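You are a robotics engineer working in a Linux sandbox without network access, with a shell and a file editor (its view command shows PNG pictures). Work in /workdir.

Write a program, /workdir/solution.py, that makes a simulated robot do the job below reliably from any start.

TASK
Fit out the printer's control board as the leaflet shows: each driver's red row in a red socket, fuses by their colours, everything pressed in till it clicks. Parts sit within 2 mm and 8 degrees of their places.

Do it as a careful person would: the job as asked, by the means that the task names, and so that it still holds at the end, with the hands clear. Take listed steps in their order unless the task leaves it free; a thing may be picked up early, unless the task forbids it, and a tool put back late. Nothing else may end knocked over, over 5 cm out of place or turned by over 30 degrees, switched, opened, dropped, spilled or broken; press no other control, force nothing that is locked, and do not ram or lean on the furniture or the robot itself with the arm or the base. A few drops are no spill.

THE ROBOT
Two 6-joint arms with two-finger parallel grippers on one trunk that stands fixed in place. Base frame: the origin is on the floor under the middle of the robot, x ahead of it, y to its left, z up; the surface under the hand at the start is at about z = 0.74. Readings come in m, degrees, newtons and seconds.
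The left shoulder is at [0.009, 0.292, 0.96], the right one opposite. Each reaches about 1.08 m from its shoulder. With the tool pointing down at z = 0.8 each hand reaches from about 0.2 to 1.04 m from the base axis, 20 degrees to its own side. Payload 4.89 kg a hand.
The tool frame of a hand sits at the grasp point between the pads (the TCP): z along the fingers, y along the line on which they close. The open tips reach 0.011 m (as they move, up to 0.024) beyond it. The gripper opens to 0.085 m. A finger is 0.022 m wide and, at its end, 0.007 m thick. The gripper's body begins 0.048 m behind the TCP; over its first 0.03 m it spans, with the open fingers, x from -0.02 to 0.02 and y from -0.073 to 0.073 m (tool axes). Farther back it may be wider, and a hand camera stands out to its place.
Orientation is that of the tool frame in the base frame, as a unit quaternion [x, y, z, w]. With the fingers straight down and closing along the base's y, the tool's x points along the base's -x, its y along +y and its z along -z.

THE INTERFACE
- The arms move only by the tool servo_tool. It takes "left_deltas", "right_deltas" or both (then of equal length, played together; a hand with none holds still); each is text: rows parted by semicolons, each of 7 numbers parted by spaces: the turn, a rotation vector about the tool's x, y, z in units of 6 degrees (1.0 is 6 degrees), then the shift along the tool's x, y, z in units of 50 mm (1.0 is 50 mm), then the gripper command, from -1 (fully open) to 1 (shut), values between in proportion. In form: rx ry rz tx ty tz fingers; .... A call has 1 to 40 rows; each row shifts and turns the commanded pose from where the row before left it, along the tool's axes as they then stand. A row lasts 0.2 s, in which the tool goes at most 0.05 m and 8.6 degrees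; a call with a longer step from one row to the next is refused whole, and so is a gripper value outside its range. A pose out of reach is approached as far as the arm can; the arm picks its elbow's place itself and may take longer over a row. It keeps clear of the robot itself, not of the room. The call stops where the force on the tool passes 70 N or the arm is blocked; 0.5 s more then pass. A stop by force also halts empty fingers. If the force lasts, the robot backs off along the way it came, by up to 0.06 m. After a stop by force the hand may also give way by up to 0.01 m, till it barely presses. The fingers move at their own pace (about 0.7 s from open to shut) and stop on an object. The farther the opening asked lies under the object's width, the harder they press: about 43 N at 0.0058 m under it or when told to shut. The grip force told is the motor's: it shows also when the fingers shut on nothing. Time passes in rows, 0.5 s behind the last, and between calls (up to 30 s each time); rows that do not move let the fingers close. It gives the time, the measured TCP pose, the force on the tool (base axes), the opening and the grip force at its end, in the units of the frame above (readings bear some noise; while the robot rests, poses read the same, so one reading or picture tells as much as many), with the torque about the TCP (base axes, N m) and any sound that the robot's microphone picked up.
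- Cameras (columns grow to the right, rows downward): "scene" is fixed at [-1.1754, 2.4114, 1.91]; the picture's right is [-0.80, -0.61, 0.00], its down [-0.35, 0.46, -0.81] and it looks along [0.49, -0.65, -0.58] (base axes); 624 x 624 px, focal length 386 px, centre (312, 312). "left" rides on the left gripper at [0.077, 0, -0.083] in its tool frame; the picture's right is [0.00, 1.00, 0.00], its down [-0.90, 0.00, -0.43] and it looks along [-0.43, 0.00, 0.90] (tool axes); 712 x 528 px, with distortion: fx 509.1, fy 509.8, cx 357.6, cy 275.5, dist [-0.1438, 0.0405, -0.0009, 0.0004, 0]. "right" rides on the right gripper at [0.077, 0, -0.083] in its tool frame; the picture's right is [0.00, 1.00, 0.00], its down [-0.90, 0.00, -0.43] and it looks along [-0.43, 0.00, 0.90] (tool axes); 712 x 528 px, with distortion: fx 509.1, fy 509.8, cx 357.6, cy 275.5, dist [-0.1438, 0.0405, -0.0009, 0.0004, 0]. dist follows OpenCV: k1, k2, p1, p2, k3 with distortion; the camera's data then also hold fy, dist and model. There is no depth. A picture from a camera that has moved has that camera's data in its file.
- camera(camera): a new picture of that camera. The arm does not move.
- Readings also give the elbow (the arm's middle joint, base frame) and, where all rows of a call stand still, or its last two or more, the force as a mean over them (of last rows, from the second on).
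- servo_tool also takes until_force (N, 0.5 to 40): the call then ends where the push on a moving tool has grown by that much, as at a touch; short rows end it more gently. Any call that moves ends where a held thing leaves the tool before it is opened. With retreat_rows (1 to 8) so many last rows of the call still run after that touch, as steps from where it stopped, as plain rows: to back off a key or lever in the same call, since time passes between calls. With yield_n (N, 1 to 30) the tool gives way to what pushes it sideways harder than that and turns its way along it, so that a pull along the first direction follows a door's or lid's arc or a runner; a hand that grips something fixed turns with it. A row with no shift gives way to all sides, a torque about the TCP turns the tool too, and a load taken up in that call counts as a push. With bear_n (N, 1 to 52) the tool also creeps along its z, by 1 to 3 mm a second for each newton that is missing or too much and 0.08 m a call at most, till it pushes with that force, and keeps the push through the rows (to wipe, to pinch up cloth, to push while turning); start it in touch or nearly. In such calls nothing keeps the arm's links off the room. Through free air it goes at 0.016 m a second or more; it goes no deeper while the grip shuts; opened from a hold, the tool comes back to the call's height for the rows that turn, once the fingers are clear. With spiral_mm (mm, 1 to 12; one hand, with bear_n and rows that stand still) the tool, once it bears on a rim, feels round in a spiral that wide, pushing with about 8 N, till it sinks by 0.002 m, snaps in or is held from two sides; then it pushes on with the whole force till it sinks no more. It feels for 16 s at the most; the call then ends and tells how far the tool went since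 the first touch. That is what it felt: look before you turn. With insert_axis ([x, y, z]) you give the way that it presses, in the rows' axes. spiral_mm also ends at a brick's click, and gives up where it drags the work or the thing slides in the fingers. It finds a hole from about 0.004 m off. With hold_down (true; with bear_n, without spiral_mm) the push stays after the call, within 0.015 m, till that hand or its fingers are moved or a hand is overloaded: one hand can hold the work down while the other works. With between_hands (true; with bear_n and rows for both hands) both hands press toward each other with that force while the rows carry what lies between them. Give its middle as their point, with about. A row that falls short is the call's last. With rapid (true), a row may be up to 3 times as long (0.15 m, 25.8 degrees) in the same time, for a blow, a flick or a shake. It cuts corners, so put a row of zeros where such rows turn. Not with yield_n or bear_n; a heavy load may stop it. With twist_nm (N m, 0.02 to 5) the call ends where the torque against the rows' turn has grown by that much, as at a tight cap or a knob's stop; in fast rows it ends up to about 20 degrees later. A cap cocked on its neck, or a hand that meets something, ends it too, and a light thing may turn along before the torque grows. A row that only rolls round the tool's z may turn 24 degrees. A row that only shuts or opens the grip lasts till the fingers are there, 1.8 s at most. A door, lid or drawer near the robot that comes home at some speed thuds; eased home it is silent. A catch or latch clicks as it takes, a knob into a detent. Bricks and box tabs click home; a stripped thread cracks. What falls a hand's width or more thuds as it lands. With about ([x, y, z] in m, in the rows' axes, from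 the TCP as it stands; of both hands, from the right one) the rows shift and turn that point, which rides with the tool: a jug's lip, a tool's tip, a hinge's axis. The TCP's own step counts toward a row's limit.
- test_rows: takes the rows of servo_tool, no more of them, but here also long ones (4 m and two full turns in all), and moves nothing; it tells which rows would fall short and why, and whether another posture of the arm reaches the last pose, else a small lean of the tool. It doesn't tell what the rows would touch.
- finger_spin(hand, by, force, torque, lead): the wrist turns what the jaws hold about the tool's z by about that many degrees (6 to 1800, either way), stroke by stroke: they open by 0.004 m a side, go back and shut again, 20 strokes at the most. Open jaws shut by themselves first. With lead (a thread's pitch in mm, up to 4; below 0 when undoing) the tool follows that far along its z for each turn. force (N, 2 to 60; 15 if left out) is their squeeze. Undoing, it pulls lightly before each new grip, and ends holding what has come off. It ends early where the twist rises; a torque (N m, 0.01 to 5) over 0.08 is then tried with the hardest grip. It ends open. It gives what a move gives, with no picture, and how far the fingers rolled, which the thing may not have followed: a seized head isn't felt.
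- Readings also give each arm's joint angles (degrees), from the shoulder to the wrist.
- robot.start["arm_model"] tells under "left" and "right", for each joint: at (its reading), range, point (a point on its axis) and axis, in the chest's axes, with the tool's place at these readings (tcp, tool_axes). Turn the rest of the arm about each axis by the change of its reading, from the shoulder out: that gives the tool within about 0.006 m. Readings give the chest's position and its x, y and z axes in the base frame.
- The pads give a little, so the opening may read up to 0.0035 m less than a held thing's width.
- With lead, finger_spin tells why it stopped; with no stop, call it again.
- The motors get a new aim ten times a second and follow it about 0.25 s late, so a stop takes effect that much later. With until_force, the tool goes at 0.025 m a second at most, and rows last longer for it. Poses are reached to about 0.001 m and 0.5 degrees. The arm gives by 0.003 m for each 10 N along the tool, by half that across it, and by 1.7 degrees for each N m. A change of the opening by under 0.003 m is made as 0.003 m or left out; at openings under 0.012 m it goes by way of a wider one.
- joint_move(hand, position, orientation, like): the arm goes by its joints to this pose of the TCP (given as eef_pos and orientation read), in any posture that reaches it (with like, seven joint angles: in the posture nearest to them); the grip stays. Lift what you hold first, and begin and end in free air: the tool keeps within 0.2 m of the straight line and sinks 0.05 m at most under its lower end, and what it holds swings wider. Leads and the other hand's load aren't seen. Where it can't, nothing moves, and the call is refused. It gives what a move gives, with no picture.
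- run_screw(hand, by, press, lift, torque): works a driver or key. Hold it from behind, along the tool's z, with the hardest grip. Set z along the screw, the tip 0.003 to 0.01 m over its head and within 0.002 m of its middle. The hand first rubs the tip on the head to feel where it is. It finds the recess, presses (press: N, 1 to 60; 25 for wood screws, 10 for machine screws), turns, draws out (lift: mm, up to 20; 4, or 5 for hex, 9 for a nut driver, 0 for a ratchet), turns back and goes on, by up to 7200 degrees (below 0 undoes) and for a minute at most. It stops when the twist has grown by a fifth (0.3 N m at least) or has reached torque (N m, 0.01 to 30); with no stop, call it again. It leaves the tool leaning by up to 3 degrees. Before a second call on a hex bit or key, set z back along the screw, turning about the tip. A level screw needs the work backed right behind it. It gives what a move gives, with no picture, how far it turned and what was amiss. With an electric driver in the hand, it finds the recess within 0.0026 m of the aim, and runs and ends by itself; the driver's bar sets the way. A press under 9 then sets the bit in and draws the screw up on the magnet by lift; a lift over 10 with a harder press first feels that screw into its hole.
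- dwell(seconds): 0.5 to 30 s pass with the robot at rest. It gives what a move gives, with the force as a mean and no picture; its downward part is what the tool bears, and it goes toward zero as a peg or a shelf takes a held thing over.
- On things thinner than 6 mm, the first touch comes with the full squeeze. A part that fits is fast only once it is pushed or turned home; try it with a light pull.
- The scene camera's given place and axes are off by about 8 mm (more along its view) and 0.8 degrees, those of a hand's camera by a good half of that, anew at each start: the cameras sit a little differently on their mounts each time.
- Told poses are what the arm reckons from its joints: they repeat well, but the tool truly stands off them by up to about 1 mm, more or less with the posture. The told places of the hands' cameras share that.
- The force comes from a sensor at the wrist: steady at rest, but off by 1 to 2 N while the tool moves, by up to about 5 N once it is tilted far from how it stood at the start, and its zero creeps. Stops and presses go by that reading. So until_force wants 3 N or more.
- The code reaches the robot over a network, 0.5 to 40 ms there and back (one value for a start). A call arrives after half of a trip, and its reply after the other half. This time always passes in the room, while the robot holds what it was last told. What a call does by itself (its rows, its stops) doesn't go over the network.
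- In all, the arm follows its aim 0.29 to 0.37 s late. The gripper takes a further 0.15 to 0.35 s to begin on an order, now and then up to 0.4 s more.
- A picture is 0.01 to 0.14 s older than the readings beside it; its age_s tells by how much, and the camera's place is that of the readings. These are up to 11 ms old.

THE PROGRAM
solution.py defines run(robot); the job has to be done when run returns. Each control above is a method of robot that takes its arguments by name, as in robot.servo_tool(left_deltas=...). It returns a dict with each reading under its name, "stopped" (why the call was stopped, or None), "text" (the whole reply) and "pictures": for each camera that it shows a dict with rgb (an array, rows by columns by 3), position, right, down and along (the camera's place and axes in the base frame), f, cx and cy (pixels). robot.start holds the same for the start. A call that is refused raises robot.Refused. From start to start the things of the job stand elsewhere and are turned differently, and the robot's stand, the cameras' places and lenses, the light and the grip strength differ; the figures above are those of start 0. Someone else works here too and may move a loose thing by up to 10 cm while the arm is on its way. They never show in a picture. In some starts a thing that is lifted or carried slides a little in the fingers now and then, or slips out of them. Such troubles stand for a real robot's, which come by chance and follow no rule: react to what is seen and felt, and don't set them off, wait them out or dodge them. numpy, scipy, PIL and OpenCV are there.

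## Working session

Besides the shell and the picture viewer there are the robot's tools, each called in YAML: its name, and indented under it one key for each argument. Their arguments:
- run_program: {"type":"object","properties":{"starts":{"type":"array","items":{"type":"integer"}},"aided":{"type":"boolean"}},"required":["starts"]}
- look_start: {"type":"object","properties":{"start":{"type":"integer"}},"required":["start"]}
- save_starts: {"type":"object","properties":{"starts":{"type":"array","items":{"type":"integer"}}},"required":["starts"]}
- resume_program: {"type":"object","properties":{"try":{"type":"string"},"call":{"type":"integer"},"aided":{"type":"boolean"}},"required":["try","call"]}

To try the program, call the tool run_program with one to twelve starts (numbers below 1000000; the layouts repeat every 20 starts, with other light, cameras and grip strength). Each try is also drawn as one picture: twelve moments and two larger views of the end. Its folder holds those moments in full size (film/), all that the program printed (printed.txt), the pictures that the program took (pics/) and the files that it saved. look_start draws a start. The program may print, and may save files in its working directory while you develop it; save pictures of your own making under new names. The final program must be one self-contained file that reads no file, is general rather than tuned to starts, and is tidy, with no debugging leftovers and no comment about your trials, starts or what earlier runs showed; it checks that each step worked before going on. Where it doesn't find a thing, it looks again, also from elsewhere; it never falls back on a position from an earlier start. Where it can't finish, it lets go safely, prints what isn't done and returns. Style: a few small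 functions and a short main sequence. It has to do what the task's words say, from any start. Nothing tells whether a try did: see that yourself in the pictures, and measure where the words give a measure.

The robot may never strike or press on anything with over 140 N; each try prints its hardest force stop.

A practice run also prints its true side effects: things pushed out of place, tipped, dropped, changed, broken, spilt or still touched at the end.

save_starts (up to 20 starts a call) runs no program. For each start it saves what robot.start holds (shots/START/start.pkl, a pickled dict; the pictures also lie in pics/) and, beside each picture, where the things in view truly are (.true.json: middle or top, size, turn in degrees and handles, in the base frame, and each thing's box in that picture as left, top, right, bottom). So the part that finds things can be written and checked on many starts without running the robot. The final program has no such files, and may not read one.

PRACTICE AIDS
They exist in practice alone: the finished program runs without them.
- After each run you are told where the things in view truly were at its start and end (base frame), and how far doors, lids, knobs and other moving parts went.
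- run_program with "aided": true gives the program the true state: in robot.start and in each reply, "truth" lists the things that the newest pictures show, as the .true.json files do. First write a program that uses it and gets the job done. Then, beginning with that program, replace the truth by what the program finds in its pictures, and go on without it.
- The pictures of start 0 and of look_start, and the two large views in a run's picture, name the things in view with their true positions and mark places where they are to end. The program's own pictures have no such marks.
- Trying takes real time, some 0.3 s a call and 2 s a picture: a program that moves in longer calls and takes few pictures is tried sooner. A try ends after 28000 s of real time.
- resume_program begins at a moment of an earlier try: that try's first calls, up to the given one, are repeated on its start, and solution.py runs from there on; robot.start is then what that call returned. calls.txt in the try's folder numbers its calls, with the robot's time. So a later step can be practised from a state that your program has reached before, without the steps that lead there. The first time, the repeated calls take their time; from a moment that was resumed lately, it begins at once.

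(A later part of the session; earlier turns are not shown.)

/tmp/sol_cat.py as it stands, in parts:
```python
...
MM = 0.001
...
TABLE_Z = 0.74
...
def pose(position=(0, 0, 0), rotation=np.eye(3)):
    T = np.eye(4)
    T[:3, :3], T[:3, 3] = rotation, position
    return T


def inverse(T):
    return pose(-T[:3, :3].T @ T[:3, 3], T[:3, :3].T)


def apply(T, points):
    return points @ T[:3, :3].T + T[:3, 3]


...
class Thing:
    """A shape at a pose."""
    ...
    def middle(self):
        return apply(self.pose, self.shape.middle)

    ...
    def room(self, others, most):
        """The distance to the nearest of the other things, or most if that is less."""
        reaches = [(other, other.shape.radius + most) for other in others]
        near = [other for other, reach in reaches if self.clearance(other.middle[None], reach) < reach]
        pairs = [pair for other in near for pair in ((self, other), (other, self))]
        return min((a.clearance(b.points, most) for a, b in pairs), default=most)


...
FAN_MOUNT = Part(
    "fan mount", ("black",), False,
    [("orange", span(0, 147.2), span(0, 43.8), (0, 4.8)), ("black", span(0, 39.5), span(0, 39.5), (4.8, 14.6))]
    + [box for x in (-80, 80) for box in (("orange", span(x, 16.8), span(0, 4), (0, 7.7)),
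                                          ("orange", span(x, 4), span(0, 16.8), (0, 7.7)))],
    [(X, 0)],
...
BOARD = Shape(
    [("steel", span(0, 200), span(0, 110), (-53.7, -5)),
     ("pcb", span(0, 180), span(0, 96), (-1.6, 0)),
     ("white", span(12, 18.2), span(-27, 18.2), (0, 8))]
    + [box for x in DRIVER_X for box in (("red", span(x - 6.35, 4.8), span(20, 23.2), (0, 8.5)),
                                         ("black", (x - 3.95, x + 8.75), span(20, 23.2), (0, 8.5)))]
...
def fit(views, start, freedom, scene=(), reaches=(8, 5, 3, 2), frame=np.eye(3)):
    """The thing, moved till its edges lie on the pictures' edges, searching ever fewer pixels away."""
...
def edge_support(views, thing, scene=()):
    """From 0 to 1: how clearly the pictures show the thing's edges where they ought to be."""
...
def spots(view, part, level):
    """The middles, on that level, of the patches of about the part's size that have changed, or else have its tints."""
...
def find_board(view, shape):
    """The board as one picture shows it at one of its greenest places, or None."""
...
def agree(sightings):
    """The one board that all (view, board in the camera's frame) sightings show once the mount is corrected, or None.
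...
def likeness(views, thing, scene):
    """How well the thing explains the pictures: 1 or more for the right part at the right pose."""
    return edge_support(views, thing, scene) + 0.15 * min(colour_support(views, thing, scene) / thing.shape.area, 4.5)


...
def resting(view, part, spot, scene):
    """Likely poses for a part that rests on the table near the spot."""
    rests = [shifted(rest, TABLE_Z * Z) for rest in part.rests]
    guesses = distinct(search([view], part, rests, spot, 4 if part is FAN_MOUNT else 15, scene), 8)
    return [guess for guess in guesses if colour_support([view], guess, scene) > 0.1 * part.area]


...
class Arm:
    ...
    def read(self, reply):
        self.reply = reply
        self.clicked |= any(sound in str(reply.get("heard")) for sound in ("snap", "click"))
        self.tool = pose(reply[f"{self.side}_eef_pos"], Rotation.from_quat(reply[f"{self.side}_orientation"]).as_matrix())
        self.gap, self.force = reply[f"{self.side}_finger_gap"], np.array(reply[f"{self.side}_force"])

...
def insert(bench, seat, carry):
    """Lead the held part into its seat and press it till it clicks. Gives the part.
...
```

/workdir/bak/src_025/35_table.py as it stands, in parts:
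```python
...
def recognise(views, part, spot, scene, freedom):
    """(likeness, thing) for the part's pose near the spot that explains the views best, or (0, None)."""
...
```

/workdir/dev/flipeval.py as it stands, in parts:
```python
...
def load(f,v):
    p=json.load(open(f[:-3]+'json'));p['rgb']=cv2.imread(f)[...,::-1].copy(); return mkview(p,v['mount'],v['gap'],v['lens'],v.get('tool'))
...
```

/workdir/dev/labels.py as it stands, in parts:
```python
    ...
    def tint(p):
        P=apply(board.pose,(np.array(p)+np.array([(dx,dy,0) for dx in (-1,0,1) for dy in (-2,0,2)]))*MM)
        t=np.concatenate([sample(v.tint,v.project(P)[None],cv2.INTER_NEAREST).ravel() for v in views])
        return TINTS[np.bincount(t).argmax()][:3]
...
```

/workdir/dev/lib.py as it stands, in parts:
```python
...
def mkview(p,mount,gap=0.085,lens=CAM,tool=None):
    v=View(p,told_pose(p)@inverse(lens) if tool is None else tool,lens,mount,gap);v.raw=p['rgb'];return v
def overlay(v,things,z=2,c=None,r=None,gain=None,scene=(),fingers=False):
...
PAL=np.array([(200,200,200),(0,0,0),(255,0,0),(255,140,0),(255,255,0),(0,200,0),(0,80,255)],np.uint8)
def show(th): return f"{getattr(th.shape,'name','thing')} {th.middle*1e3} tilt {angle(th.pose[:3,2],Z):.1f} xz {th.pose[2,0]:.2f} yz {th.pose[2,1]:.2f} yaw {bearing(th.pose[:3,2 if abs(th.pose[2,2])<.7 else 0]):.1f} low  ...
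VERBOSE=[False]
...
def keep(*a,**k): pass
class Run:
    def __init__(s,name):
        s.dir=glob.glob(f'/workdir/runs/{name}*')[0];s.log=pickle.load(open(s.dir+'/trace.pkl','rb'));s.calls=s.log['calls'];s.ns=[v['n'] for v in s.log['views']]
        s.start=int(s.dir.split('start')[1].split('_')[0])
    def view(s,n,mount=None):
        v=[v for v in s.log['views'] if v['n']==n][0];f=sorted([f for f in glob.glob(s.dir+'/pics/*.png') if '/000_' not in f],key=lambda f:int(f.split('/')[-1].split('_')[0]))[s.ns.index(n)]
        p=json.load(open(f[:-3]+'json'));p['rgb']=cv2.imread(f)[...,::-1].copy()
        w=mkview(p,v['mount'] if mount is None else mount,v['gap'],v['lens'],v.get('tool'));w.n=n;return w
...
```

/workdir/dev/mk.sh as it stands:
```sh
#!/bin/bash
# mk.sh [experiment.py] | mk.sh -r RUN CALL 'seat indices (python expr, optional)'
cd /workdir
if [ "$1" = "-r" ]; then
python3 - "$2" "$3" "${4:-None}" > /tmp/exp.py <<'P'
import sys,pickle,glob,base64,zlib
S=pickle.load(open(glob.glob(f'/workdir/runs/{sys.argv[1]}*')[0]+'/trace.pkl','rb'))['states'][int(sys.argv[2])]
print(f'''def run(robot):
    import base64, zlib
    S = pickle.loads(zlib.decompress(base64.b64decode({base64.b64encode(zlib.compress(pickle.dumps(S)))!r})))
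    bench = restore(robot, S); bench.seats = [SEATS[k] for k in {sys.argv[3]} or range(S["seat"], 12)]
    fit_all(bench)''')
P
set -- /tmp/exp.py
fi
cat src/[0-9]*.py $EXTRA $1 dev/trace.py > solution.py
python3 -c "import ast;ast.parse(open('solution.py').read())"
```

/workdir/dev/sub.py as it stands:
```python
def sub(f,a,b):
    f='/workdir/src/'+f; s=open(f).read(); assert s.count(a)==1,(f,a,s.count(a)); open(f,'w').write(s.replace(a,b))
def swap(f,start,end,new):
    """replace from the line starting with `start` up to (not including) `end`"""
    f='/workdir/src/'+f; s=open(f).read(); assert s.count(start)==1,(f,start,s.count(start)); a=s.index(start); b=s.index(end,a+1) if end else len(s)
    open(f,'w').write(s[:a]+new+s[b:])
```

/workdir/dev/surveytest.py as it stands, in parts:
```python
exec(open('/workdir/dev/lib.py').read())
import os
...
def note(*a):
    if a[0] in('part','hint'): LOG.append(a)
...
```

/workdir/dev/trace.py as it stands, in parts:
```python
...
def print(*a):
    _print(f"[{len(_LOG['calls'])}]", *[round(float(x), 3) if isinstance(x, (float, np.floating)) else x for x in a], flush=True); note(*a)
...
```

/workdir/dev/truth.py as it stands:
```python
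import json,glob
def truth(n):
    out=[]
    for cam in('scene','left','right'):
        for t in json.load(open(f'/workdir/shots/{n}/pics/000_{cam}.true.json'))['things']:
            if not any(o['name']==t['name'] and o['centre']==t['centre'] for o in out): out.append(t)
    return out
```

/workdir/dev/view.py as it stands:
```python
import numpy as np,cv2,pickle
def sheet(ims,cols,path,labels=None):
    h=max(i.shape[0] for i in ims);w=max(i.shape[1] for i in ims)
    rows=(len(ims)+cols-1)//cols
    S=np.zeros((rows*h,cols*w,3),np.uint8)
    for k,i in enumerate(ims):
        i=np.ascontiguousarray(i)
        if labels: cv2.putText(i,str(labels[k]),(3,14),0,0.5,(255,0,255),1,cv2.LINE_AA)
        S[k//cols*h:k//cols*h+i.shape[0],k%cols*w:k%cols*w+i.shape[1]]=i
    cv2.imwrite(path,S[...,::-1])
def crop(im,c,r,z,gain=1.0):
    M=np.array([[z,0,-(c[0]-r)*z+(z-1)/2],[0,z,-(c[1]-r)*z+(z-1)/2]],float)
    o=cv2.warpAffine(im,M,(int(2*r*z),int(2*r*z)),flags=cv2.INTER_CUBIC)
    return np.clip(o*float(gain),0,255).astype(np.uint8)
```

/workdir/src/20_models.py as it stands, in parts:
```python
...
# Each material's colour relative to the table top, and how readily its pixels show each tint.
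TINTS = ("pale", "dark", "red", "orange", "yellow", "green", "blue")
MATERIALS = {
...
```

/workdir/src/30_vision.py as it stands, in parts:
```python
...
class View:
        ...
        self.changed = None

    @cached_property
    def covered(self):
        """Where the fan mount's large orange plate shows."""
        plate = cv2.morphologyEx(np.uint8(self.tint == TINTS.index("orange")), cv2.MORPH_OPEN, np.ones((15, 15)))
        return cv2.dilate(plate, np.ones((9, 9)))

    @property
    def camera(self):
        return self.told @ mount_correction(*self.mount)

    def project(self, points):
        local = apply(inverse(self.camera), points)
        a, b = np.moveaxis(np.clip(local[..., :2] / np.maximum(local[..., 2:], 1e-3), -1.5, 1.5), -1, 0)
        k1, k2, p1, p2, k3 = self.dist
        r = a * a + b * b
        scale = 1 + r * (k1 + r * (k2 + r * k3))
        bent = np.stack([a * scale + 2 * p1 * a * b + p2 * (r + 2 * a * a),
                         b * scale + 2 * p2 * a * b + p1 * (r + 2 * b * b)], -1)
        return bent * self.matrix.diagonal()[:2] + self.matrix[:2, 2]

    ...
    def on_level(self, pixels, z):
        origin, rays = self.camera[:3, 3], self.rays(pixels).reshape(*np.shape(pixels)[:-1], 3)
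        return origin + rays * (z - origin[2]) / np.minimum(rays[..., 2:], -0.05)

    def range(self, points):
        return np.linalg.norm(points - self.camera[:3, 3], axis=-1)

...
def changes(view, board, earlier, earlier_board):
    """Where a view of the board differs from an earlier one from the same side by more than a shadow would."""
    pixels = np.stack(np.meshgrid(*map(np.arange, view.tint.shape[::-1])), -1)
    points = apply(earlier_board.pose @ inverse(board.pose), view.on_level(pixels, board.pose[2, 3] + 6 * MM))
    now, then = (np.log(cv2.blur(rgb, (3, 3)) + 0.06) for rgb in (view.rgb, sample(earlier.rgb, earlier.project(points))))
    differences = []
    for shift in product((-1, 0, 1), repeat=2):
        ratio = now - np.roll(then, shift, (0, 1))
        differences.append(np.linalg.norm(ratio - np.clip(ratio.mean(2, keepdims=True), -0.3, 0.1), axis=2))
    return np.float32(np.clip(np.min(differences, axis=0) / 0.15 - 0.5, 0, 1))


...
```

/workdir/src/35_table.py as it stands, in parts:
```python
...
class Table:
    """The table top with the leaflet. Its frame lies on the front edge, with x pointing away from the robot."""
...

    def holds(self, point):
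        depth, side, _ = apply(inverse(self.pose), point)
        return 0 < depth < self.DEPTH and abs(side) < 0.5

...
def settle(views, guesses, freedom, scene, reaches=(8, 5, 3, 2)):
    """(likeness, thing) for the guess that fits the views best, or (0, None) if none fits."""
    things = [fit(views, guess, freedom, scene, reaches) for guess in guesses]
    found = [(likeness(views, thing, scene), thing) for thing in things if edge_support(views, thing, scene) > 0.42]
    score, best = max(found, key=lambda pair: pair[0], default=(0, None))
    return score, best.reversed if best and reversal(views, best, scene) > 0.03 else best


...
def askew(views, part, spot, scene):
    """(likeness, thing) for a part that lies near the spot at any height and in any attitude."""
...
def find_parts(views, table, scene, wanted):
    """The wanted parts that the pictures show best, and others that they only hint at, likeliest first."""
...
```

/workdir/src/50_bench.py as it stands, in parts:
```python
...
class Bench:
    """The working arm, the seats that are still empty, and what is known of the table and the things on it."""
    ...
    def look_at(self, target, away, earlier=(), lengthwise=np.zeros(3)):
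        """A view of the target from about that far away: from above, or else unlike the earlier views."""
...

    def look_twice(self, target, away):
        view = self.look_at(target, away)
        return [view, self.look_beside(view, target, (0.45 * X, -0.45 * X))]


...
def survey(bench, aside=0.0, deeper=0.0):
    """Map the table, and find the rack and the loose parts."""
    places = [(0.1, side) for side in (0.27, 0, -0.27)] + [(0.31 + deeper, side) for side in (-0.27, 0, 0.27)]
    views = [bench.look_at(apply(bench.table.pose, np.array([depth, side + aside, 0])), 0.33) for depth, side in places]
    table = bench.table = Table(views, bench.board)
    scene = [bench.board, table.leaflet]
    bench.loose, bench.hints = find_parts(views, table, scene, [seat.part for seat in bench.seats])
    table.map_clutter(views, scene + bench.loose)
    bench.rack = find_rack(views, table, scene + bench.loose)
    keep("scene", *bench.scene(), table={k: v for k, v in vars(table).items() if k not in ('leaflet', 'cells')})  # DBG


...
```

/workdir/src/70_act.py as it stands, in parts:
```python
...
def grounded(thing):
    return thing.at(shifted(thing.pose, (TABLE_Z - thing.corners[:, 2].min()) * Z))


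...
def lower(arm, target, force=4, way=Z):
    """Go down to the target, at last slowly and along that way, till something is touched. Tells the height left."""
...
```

View /workdir/v/105a.png

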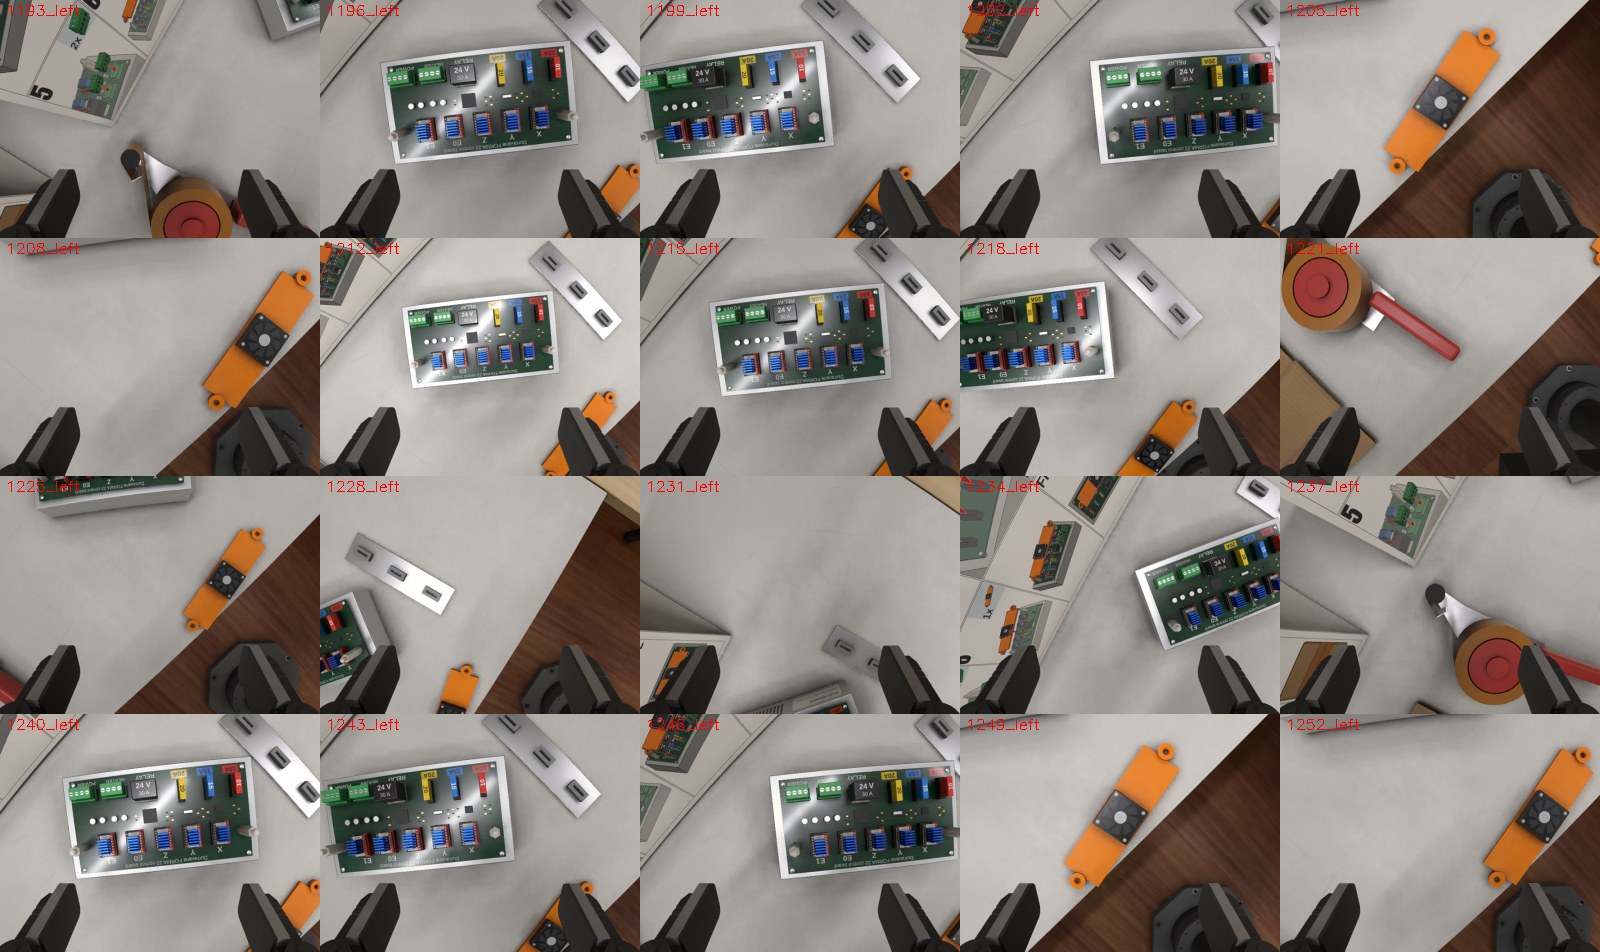

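```bash
cd /workdir; cat > dev/bare.py <<'P'
# views of a run that has no trace (final builds)
exec(open('/workdir/dev/lib.py').read())
class Bare:
    def __init__(s,name):
        s.dir=glob.glob(f'/workdir/runs/{name}*')[0]
        s.files=sorted([f for f in glob.glob(s.dir+'/pics/*.png') if '/000_' not in f],key=lambda f:int(f.split('/')[-1].split('_')[0]))
        s.ns=[int(f.split('/')[-1].split('_')[0]) for f in s.files]; s.mount=np.zeros(6)
    def view(s,n,gap=0.085):
        f=s.files[s.ns.index(n)];p=json.load(open(f[:-3]+'json'));p['rgb']=cv2.imread(f)[...,::-1].copy()
        v=mkview(p,s.mount,gap);v.n=n;return v
    def calibrate(s,first=3):
        sightings=[]
        for n in s.ns[first:first+12]:
            v=s.view(n)
            if board:=find_board(v,BOARD):
                sightings.insert(0,(v,inverse(v.camera)@board.pose))
                for others in combinations(sightings[1:],3):
                    if board:=agree([sightings[0],*others]):
                        s.board=board;return n
P
python3 - <<'P'
exec(open('/workdir/dev/bare.py').read())
R=Bare('045_start105');print(R.ns[:16])
print(R.calibrate(),np.degrees(R.mount[:3]),R.mount[3:]*1e3,R.board.middle*1e3)
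pickle.dump((R.mount,R.board.pose),open('/tmp/c105.pkl','wb'))
VERBOSE[0]=True
mid=np.array([.528,.363,.747]);part=FAN_MOUNT;scene=[R.board]
for a,b in ((1205,1208),(1249,1252)):
    views=[R.view(a),R.view(b)]
    sp=spots(views[0],part,mid[2]);print([s*1e3 for s in sp])
    near=[s for s in sp if np.linalg.norm(s-mid)<.04]
    spot=min(near,key=lambda s:np.linalg.norm(s-mid),default=mid)
    gs=resting(views[0],part,spot,scene)
    for g in gs:
        t=fit(views,g,(0.3,0.3,15,4,4,1.5),scene,(5,3,2))
        print(show(g),'->',show(t),edge_support(views,t,scene),[round(edge_support([v],t,scene),2) for v in views],likeness(views,t,scene))
P
```

```text
[3, 8, 12, 16, 20, 27, 31, 35, 39, 42, 46, 50, 53, 57, 60, 64]
31 [-0.2  -0.31 -0.01] [ 1.94 -2.34  0.1 ] [684.09 520.48 786.35]
[array([522.31, 356.42, 747.  ]), array([405.34, 488.8 , 747.  ]), array([411.97, 273.33, 747.  ])]
fan mount [464.53 297.44 747.3 ] tilt 0.0 xz 0.00 yz 0.00 yaw 108.0 low -0.0 -> fan mount [463.36 296.93 747.47] tilt 0.0 xz 0.00 yz 0.00 yaw 109.1 low 0.2 0.03747028989615497 [np.float64(0.03), np.float64(0.05)] 0.25039019166604976
fan mount [464.53 297.44 747.3 ] tilt 0.0 xz 0.00 yz 0.00 yaw -72.0 low -0.0 -> fan mount [463.37 296.9  747.48] tilt 0.0 xz -0.00 yz -0.00 yaw -71.0 low 0.2 0.03709211150725543 [np.float64(0.03), np.float64(0.05)] 0.2500120051984912
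fan mount [502.36 298.98 747.3 ] tilt 0.0 xz 0.00 yz 0.00 yaw 140.0 low 0.0 -> fan mount [502.72 300.35 747.01] tilt 0.0 xz 0.00 yz 0.00 yaw 141.3 low -0.3 0.036106279789190496 [np.float64(0.04), np.float64(0.03)] 0.28087362081005396
fan mount [502.36 298.98 747.3 ] tilt 0.0 xz 0.00 yz 0.00 yaw -40.0 low 0.0 -> fan mount [502.72 300.36 747.01] tilt 0.0 xz -0.00 yz -0.00 yaw -38.8 low -0.3 0.035987605140099015 [np.float64(0.04), np.float64(0.03)] 0.28075494616096247
fan mount [464.53 297.44 747.3 ] tilt 0.0 xz 0.00 yz 0.00 yaw 76.0 low -0.0 -> fan mount [464.58 297.15 747.86] tilt 0.0 xz 0.00 yz 0.00 yaw 76.1 low 0.5 0.053174366384537146 [np.float64(0.05), np.float64(0.06)] 0.27323064856623425
fan mount [464.53 297.44 747.3 ] tilt 0.0 xz 0.00 yz 0.00 yaw -104.0 low -0.0 -> fan mount [464.59 297.15 747.89] tilt 0.0 xz -0.00 yz -0.00 yaw -103.9 low 0.5 0.05195796607164739 [np.float64(0.05), np.float64(0.06)] 0.27201424825334447
fan mount [514.37 340.22 747.3 ] tilt 0.0 xz 0.00 yz 0.00 yaw 176.0 low 0.0 -> fan mount [515.05 338.96 746.38] tilt 0.0 xz 0.00 yz -0.00 yaw 176.5 low -1.0 0.06833809714915491 [np.float64(0.06), np.float64(0.08)] 0.3028801743934879
fan mount [514.37 340.22 747.3 ] tilt 0.0 xz 0.00 yz 0.00 yaw -4.0 low 0.0 -> fan mount [515.04 338.98 746.42] tilt 0.0 xz -0.00 yz 0.00 yaw -3.5 low -0.9 0.06693729523409668 [np.float64(0.06), np.float64(0.08)] 0.30094680303816934
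[array([522.57, 355.93, 747.  ]), array([406.76, 489.23, 747.  ]), array([412.5 , 272.68, 747.  ])]
fan mount [468.85 297.48 747.3 ] tilt 0.0 xz 0.00 yz 0.00 yaw 108.0 low -0.0 -> fan mount [467.8  296.89 747.4 ] tilt 0.0 xz -0.00 yz -0.00 yaw 106.2 low 0.1 0.03409604515780052 [np.float64(0.03), np.float64(0.04)] 0.25351324481905113
fan mount [468.85 297.48 747.3 ] tilt 0.0 xz 0.00 yz 0.00 yaw -72.0 low -0.0 -> fan mount [467.8 296.9 747.4] tilt 0.0 xz 0.00 yz 0.00 yaw -73.8 low 0.1 0.03420761884651368 [np.float64(0.03), np.float64(0.04)] 0.2537313315879504
fan mount [506.45 298.76 747.3 ] tilt 0.0 xz 0.00 yz 0.00 yaw 140.0 low 0.0 -> fan mount [509.34 303.84 747.04] tilt 0.1 xz -0.00 yz 0.00 yaw 135.0 low -0.3 0.22955485255486877 [np.float64(0.23), np.float64(0.21)] 0.4798608818240716
fan mount [506.45 298.76 747.3 ] tilt 0.0 xz 0.00 yz 0.00 yaw -40.0 low 0.0 -> fan mount [509.36 303.83 747.05] tilt 0.1 xz 0.00 yz -0.00 yaw -45.0 low -0.3 0.23021214246461802 [np.float64(0.24), np.float64(0.21)] 0.48073120597285224
fan mount [464.56 297.31 747.3 ] tilt 0.0 xz 0.00 yz 0.00 yaw 76.0 low 0.0 -> fan mount [464.61 296.95 747.65] tilt 0.0 xz 0.00 yz 0.00 yaw 76.0 low 0.3 0.049175172880412045 [np.float64(0.05), np.float64(0.05)] 0.2710421895432624
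fan mount [464.56 297.31 747.3 ] tilt 0.0 xz 0.00 yz 0.00 yaw -104.0 low 0.0 -> fan mount [464.61 296.95 747.65] tilt 0.0 xz -0.00 yz -0.00 yaw -104.0 low 0.3 0.049207807246245544 [np.float64(0.05), np.float64(0.05)] 0.27107482390909593
fan mount [514.54 339.78 747.3 ] tilt 0.0 xz 0.00 yz 0.00 yaw 176.0 low 0.0 -> fan mount [515.41 338.21 746.23] tilt 0.0 xz 0.00 yz 0.00 yaw 177.0 low -1.1 0.07894563093910577 [np.float64(0.07), np.float64(0.08)] 0.31263559546329045
fan mount [514.54 339.78 747.3 ] tilt 0.0 xz 0.00 yz 0.00 yaw -4.0 low 0.0 -> fan mount [515.41 338.19 746.24] tilt 0.0 xz -0.00 yz -0.00 yaw -3.2 low -1.1 0.07864651261324987 [np.float64(0.07), np.float64(0.08)] 0.31318858985758286
```

```bash
cd /workdir; cat dev/sub.py; cat dev/surveytest.py; sed -n 1,30p src/70_act.py; grep -n "def keep" -A12 dev/trace.py; grep -n "def restore" -A28 dev/trace.py; grep -n "PAL" dev/*.py | head
```

```text
def sub(f,a,b):
    f='/workdir/src/'+f; s=open(f).read(); assert s.count(a)==1,(f,a,s.count(a)); open(f,'w').write(s.replace(a,b))
def swap(f,start,end,new):
    """replace from the line starting with `start` up to (not including) `end`"""
    f='/workdir/src/'+f; s=open(f).read(); assert s.count(start)==1,(f,start,s.count(start)); a=s.index(start); b=s.index(end,a+1) if end else len(s)
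    open(f,'w').write(s[:a]+new+s[b:])
exec(open('/workdir/dev/lib.py').read())
import os
tr=open('/workdir/dev/trace.py').read(); exec(tr[tr.index('def restore'):])
LOG=[]
def note(*a):
    if a[0] in('part','hint'): LOG.append(a)
def show(t): return t
runs=sorted(glob.glob('/workdir/runs/'+sys.argv[2]))[int(sys.argv[1])::2]
for d in runs:
    R=Run(os.path.basename(d)); notes=[n for n in R.log['notes'] if n[1]=='scene']
    for nt in notes[:4]:
        n=nt[0]; st=min(k for k in R.log['states'] if k>=n); b=restore(None,R.log['states'][st])
        views=[R.view(k) for k in [k for k in R.ns if k<=n][-6:]]; LOG.clear(); t0=time.process_time()
        b.table.cells=None
        find_parts(views,b.table,[R.things('scene',n)[0],b.table.leaflet],[s.part for s in b.seats])
        T=[t for v in views for t in R.calls[v.n-2][2].get('truth',[])+R.calls[v.n-1][2].get('truth',[])]
        bad=[]
        for tag,score,th in LOG:
            ok=any(np.linalg.norm(np.array(t['centre'])-th.middle)<.008 and th.shape.name in t['name'] for t in T)
            if (not ok and score>0) or (ok and (tag=='hint' or score<0.8)): bad.append((tag,'true' if ok else 'FALSE',th.shape.name,round(float(score),2),(th.middle[:2]*1e3).round().tolist()))
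        print(os.path.basename(d),n,sum(l[0]=='part' for l in LOG),'/',len(b.seats),'hints',sum(l[0]=='hint' for l in LOG),'%.0fs'%(time.process_time()-t0),bad,flush=True)
# ---------------------------------------------------------------- handling

def grounded(thing):
    return thing.at(shifted(thing.pose, (TABLE_Z - thing.corners[:, 2].min()) * Z))


def inspect(bench, thing):
    """The loose part on the table as two close views show it, or None."""
    views, part = bench.look_twice(thing.middle, 0.2), thing.shape
    bench.loose = [other for other in bench.loose if other is not thing]
    scene = [bench.board, *bench.loose]
    near = [spot for spot in spots(views[0], part, thing.middle[2]) if np.linalg.norm(spot - thing.middle) < 0.04]
    spot = min(near, key=lambda spot: np.linalg.norm(spot - thing.middle), default=thing.middle)
    score, seen = settle(views, resting(views[0], part, spot, scene), (0.3, 0.3, 15, 4, 4, 1.5), scene, (5, 3, 2))
    if seen: note("raw", score, show(seen))  # DBG
    if seen and grounded(seen).room(bench.loose, MM):
        seen = grounded(seen)
    if near and score < 0.7:
        score, seen = max((score + 0.2, seen), askew(views, part, spot, scene), key=lambda pair: pair[0])
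    if seen:
        seen = max(seen, grounded(seen), key=lambda thing: thing.middle[2])
        bench.loose.insert(0, seen)
    else:
        bench.failures.append(pose(thing.middle))
    note("inspect", score, seen and show(seen), seen and (seen.middle - thing.middle) * 1e3); keep("inspect", seen, score=score)  # DBG
    return seen


def lower(arm, target, force=4, way=Z):
    """Go down to the target, at last slowly and along that way, till something is touched. Tells the height left."""
13:def keep(tag, *things, **more):
14-    _LOG['notes'].append((len(_LOG['calls']), tag, [(getattr(t.shape, 'name', None), t.shape.boxes, t.pose) for t in things if t], more))
15-class _Robot:
16-    def __init__(self, robot): self._r = robot; self.start = robot.start; self.Refused = robot.Refused
17-    def __getattr__(self, name):
18-        def call(**k):
19-            r = getattr(self._r, name)(**k)
20-            _LOG['calls'].append((name, k, {a: b for a, b in r.items() if a != 'pictures'}))
21-            return r
22-        return call
23-_view = View.__init__
24-def _init(self, picture, tool, lens, mount, gap):
25-    _view(self, picture, tool, lens, mount, gap); self.n = len(_LOG['calls'])
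41:def restore(robot, S):
42-    by = {p.name: p for p in PARTS}; unpack = lambda t: t and Thing(by.get(t[0]) or Shape(t[1]), t[2])
43-    arm = Arm.__new__(Arm); vars(arm).update(S['arm']); arm.robot = robot; arm.clicked = False; arm.reply = robot and robot.start
44-    bench = Bench(arm, unpack(S['board']), SEATS[S['seat']:]); bench.rack = unpack(S['rack']); bench.loose = [unpack(t) for t in S['loose']]
45-    bench.table = Table.__new__(Table); vars(bench.table).update(S['table'])
46-    bench.table.leaflet = unpack(S['table']['leaflet']) if 'leaflet' in S['table'] else Thing(Shape([("white", (0, 2), span(0, 4000), (0, 297))]), bench.table.pose @ pose(0.41 * X, turn(Y, 25)))
47-    return bench
dev/lib.py:22:PAL=np.array([(200,200,200),(0,0,0),(255,0,0),(255,140,0),(255,255,0),(0,200,0),(0,80,255)],np.uint8)
dev/onboard.py:21:            ims+=[overlay(v,[],z=2,c=c,r=55),crop(PAL[v.tint],c,55,2)]; lab+=[f"{R.start} {drop.shape.name} tilt {t['tilt']}",'']
```

```bash
cd /workdir; python3 - <<'P'
exec(open('dev/sub.py').read())
sub('20_models.py','TINTS = ("pale", "dark", "red", "orange", "yellow", "green", "blue")','TINTS = ("pale", "dark", "red", "orange", "yellow", "green", "blue", "blank")')
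sub('30_vision.py','''    @property
    def camera(self):''','''    @property
    def pixels(self):
        return np.stack(np.meshgrid(*map(np.arange, self.tint.shape[::-1])), -1)

    @property
    def camera(self):''')
sub('30_vision.py','''    pixels = np.stack(np.meshgrid(*map(np.arange, view.tint.shape[::-1])), -1)
    points = apply(earlier_board.pose @ inverse(board.pose), view.on_level(pixels, board.pose[2, 3] + 6 * MM))''',
'''    points = apply(earlier_board.pose @ inverse(board.pose), view.on_level(view.pixels, board.pose[2, 3] + 6 * MM))''')
sub('35_table.py','''    def holds(self, point):''','''    def blank_floor(self, views):
        """Blank out what the views show beyond the front edge: the floor has the tints of several parts."""
        for view in views:
            depth = apply(inverse(self.pose), view.on_level(view.pixels, TABLE_Z))[..., 0]
            view.tint[depth < 2 * MM] = TINTS.index("blank")

    def holds(self, point):''')
sub('50_bench.py','''    table = bench.table = Table(views, bench.board)
''','''    table = bench.table = Table(views, bench.board)
    table.blank_floor(views)
''')
sub('50_bench.py','''    def look_twice(self, target, away):
        view = self.look_at(target, away)''','''    def look_twice(self, target, away, earlier=()):
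        view = self.look_at(target, away, earlier)''')
swap('70_act.py','def inspect(bench, thing):','def lower(arm','''def recognise(bench, views, thing):
    """The loose part as two close views of its place show it, or None."""
    part, scene = thing.shape, [bench.board, *bench.loose]
    bench.table.blank_floor(views)
    near = [spot for spot in spots(views[0], part, thing.middle[2]) if np.linalg.norm(spot - thing.middle) < 0.04]
    spot = min(near, key=lambda spot: np.linalg.norm(spot - thing.middle), default=thing.middle)
    score, seen = settle(views, resting(views[0], part, spot, scene), (0.3, 0.3, 15, 4, 4, 1.5), scene, (5, 3, 2))
    if seen: note("raw", score, show(seen))  # DBG
    if seen and grounded(seen).room(bench.loose, MM):
        seen = grounded(seen)
    if near and score < 0.7:
        score, seen = max((score + 0.2, seen), askew(views, part, spot, scene), key=lambda pair: pair[0])
    note("inspect", score, seen and show(seen), seen and (seen.middle - thing.middle) * 1e3); keep("inspect", seen, score=score)  # DBG
    return seen and max(seen, grounded(seen), key=lambda thing: thing.middle[2])


def inspect(bench, thing):
    """The loose part on the table, looked at closely from above and, if need be, from aside. None if it is not there."""
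    bench.loose, views = [other for other in bench.loose if other is not thing], []
    for _ in range(2):
        views = bench.look_twice(thing.middle, 0.2, views[:1])
        if seen := recognise(bench, views, thing):
            bench.loose.insert(0, seen)
            return seen
    bench.failures.append(pose(thing.middle))
    return None


''')
s=open('dev/lib.py').read().replace("(0,80,255)],np.uint8)","(0,80,255),(255,0,255)],np.uint8)");open('dev/lib.py','w').write(s)
s=open('dev/surveytest.py').read().replace("        b.table.cells=None\n","        b.table.cells=None; b.table.blank_floor(views)\n");open('dev/surveytest.py','w').write(s)
P
python3 - <<'P'
exec(open('/workdir/dev/bare.py').read())
R=Bare('045_start105');m,T=pickle.load(open('/tmp/c105.pkl','rb'));R.mount[:]=m;board=Thing(BOARD,T)
VERBOSE[0]=True
views=[R.view(n) for n in (1221,1225,1228,1231,1234,1237)]
table=Table(views,board);t0=time.process_time();table.blank_floor(views);print(time.process_time()-t0)
things,hints=find_parts(views,table,[board,table.leaflet],[FAN_MOUNT])
b=Bench(None,board,[]);b.table=table
for a,c in ((1205,1208),(1249,1252)):
    vs=[R.view(a),R.view(c)];s=recognise(b,vs,things[0]);print(s and show(s))
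sheet([PAL[vs[0].tint],overlay(vs[0],[s],z=1),PAL[views[1].tint],PAL[views[2].tint]],2,'v/105b.png')
P
```

```text
leaflet 16.634 [704.72 721.21] 45.265
0.635707547
part 1.015 fan mount [528.44 362.64 747.77] tilt 0.7 xz -0.01 yz 0.01 yaw 145.5 low -0.5
raw 1.065 fan mount [528.15 362.96 749.02] tilt 0.1 xz -0.00 yz 0.00 yaw -34.5 low 1.6
inspect 1.065 fan mount [528.15 362.96 747.38] tilt 0.1 xz -0.00 yz 0.00 yaw -34.5 low 0.0 [-0.29  0.31 -0.39]
fan mount [528.15 362.96 747.38] tilt 0.1 xz -0.00 yz 0.00 yaw -34.5 low 0.0
raw 1.07 fan mount [528.28 362.88 748.85] tilt 0.1 xz -0.00 yz 0.00 yaw -34.5 low 1.5
inspect 1.07 fan mount [528.28 362.88 747.4 ] tilt 0.1 xz -0.00 yz 0.00 yaw -34.5 low 0.0 [-0.15  0.24 -0.37]
fan mount [528.28 362.88 747.4 ] tilt 0.1 xz -0.00 yz 0.00 yaw -34.5 low 0.0
```

View /workdir/v/105b.png

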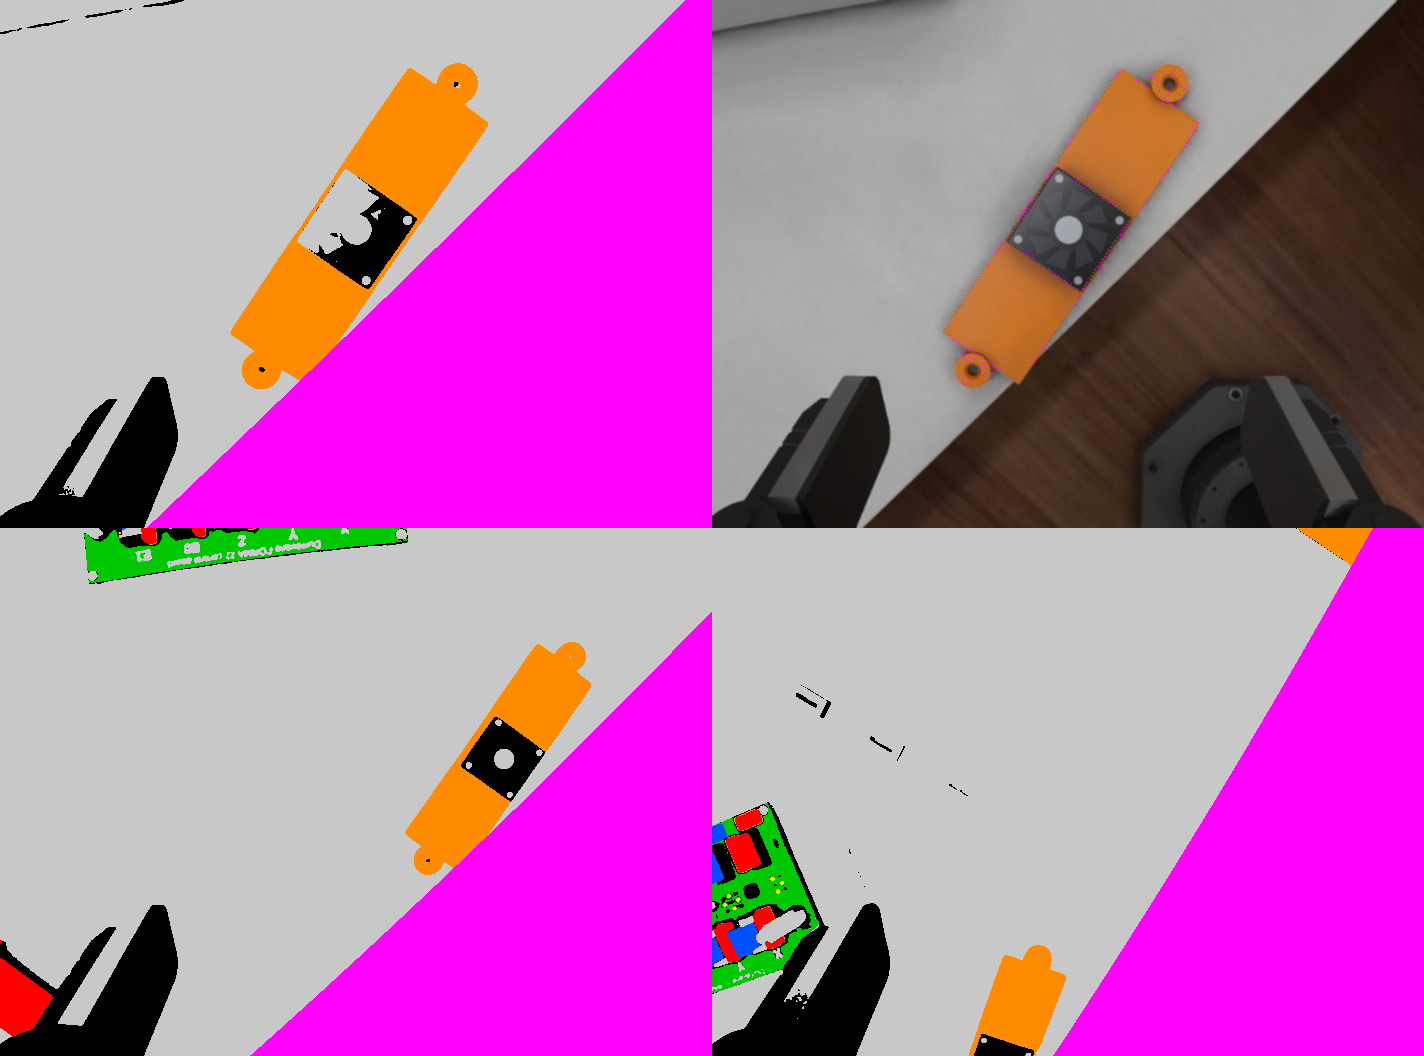

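```bash
cd /workdir; (timeout 560 python3 dev/surveytest.py 0 '04[34]*' > /tmp/s0.txt 2>&1 & timeout 560 python3 dev/surveytest.py 1 '04[34]*' > /tmp/s1.txt 2>&1; wait); cat /tmp/s0.txt /tmp/s1.txt | cut -c1-200 | awk '{ if ($3!=$5 || $NF!="[]") print }' | head -40; cat /tmp/s0.txt /tmp/s1.txt | wc -l; cat dev/digest.py | head -50
```

```text
043_start54 41 12 / 12 hints 4 20s [('hint', 'FALSE', 'relay', 0.5, [634.0, 421.0])]
043_start54 792 0 / 1 hints 1 1s []
043_start54 842 0 / 1 hints 1 2s []
043_start54 892 0 / 1 hints 2 2s []
044_start36 41 12 / 12 hints 6 31s [('hint', 'FALSE', 'plug', 0.99, [1068.0, -93.0])]
044_start72 111 11 / 12 hints 5 24s []
044_start72 177 12 / 12 hints 2 26s [('hint', 'FALSE', 'relay', 0.8, [613.0, -46.0]), ('hint', 'FALSE', 'relay', 0.77, [969.0, 194.0])]
043_start56 158 11 / 11 hints 11 29s [('hint', 'FALSE', 'relay', 0.74, [709.0, -607.0]), ('hint', 'FALSE', 'relay', 0.5, [714.0, -334.0])]
043_start68 108 12 / 12 hints 8 25s [('part', 'true', 'driver', 0.8, [957.0, -1.0])]
043_start68 654 5 / 5 hints 6 10s [('part', 'FALSE', 'yellow fuse', 1.12, [801.0, -318.0])]
043_start74 242 10 / 10 hints 5 21s [('hint', 'FALSE', 'red fuse', 0.48, [518.0, 644.0])]
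043_start74 346 9 / 9 hints 11 22s [('hint', 'FALSE', 'plug', 1.05, [816.0, 742.0]), ('hint', 'FALSE', 'relay', 0.95, [549.0, 402.0]), ('hint', 'FALSE', 'driver', 0.61, [826.0, 762.0]), ('hint', 'FALS
043_start74 469 8 / 8 hints 5 11s [('hint', 'FALSE', 'relay', 0.9, [547.0, 403.0])]
044_start55 796 1 / 2 hints 0 1s []
044_start55 838 1 / 2 hints 0 2s []
044_start71 172 11 / 11 hints 8 22s [('hint', 'FALSE', 'relay', 0.48, [811.0, -277.0])]
044_start74 96 12 / 12 hints 5 24s [('hint', 'FALSE', 'relay', 0.57, [627.0, 473.0])]
044_start94 176 10 / 11 hints 3 18s []
044_start94 230 11 / 11 hints 6 17s [('part', 'true', 'driver', 0.76, [685.0, 327.0]), ('hint', 'FALSE', 'relay', 0.55, [467.0, 874.0])]
044_start94 316 10 / 10 hints 2 14s [('part', 'true', 'driver', 0.67, [685.0, 325.0])]
48
# one line per try: tries per insertion, press forces, slides, mishaps
import glob,sys,re,pickle
for d in sorted(sum([glob.glob('runs/'+p) for p in sys.argv[1:]],[])):
    L=open(d+'/notes.txt').read().splitlines(); out=[]; cur=''
    for l in L:
        m=re.match(r'\[(\d+)\] (.*)',l)
        if not m: continue
        n,t=m.groups()
        if t.startswith('closed'): cur+='g'
        elif t.startswith('plan') and float(t.split()[1])>30: cur+='P'
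        elif t.startswith('touch'): cur+='t'
        elif t.startswith('has slid'): cur+='S'
        elif t.startswith('stray'): cur+='Y'
        elif t.startswith('press '): f=t.split()[1]; cur=re.sub(r'\d+$','',cur)+f+('|' if 'snap' in t else '')
        elif t.startswith('bear') and 'snap' in t: cur+='!'
        elif re.match(r'(driver|\w+ fuse|relay|plug|fan mount): |Not done|LEANT',t): cur+=f'<{n} {t.split(": ")[-1][:26]}>'
    print(d[5:],cur.replace('|',' '))
```

```bash
cd /workdir; diff -rq src bak/src_046; for p in "043_start68 654" "044_start72 111" "044_start94 176" "043_start54 792" "044_start55 796"; do set -- $p; echo "== $p"; grep -E "^\[$2\] (part|hint)" runs/$1/notes.txt | cut -c1-110 | awk '{print $2}' | sort | uniq -c | tr '\n' ' '; echo; done; grep -E "^\[654\] part.*yellow" runs/043_start68/notes.txt | cut -c1-140; grep -E "inspect.*yellow" runs/043_start68/notes.txt | cut -c1-150
```

```text
Files src/20_models.py and bak/src_046/20_models.py differ
Files src/30_vision.py and bak/src_046/30_vision.py differ
Files src/35_table.py and bak/src_046/35_table.py differ
Files src/50_bench.py and bak/src_046/50_bench.py differ
Files src/70_act.py and bak/src_046/70_act.py differ
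== 043_start68 654
      7 hint       5 part 
== 044_start72 111
      4 hint      11 part 
== 044_start94 176
      2 hint      10 part 
== 043_start54 792

== 044_start55 796
      1 part 
[654] part 1.115 yellow fuse [ 801.29 -318.18  742.43] tilt 87.6 xz -1.00 yz 0.01 yaw -129.5 low -0.1
[618] inspect 1.03 yellow fuse [ 900.53 -336.85  742.5 ] tilt 88.1 xz -1.00 yz 0.00 yaw -71.1 low 0.0 [-3.25 -0.25 -0.03]
[669] inspect 0.905 yellow fuse [ 804.25 -315.41  742.51] tilt 88.0 xz -1.00 yz 0.00 yaw -127.1 low 0.0 [2.96 2.78 0.08]
[686] inspect 1.097 yellow fuse [ 633.73 -212.47  742.51] tilt 88.0 xz -1.00 yz 0.00 yaw 159.8 low 0.0 [-31.35  15.2   -1.  ]
```

```bash
cd /workdir; cp -r src bak/src_047; cat > /tmp/exp_side.py <<'P'
_recognise = recognise; _k = [0]
def recognise(bench, views, thing):
    _k[0] += 1
    return None if _k[0] % 2 else _recognise(bench, views, thing)
P
dev/mk.sh /tmp/exp_side.py
```

```text
(no output)
```

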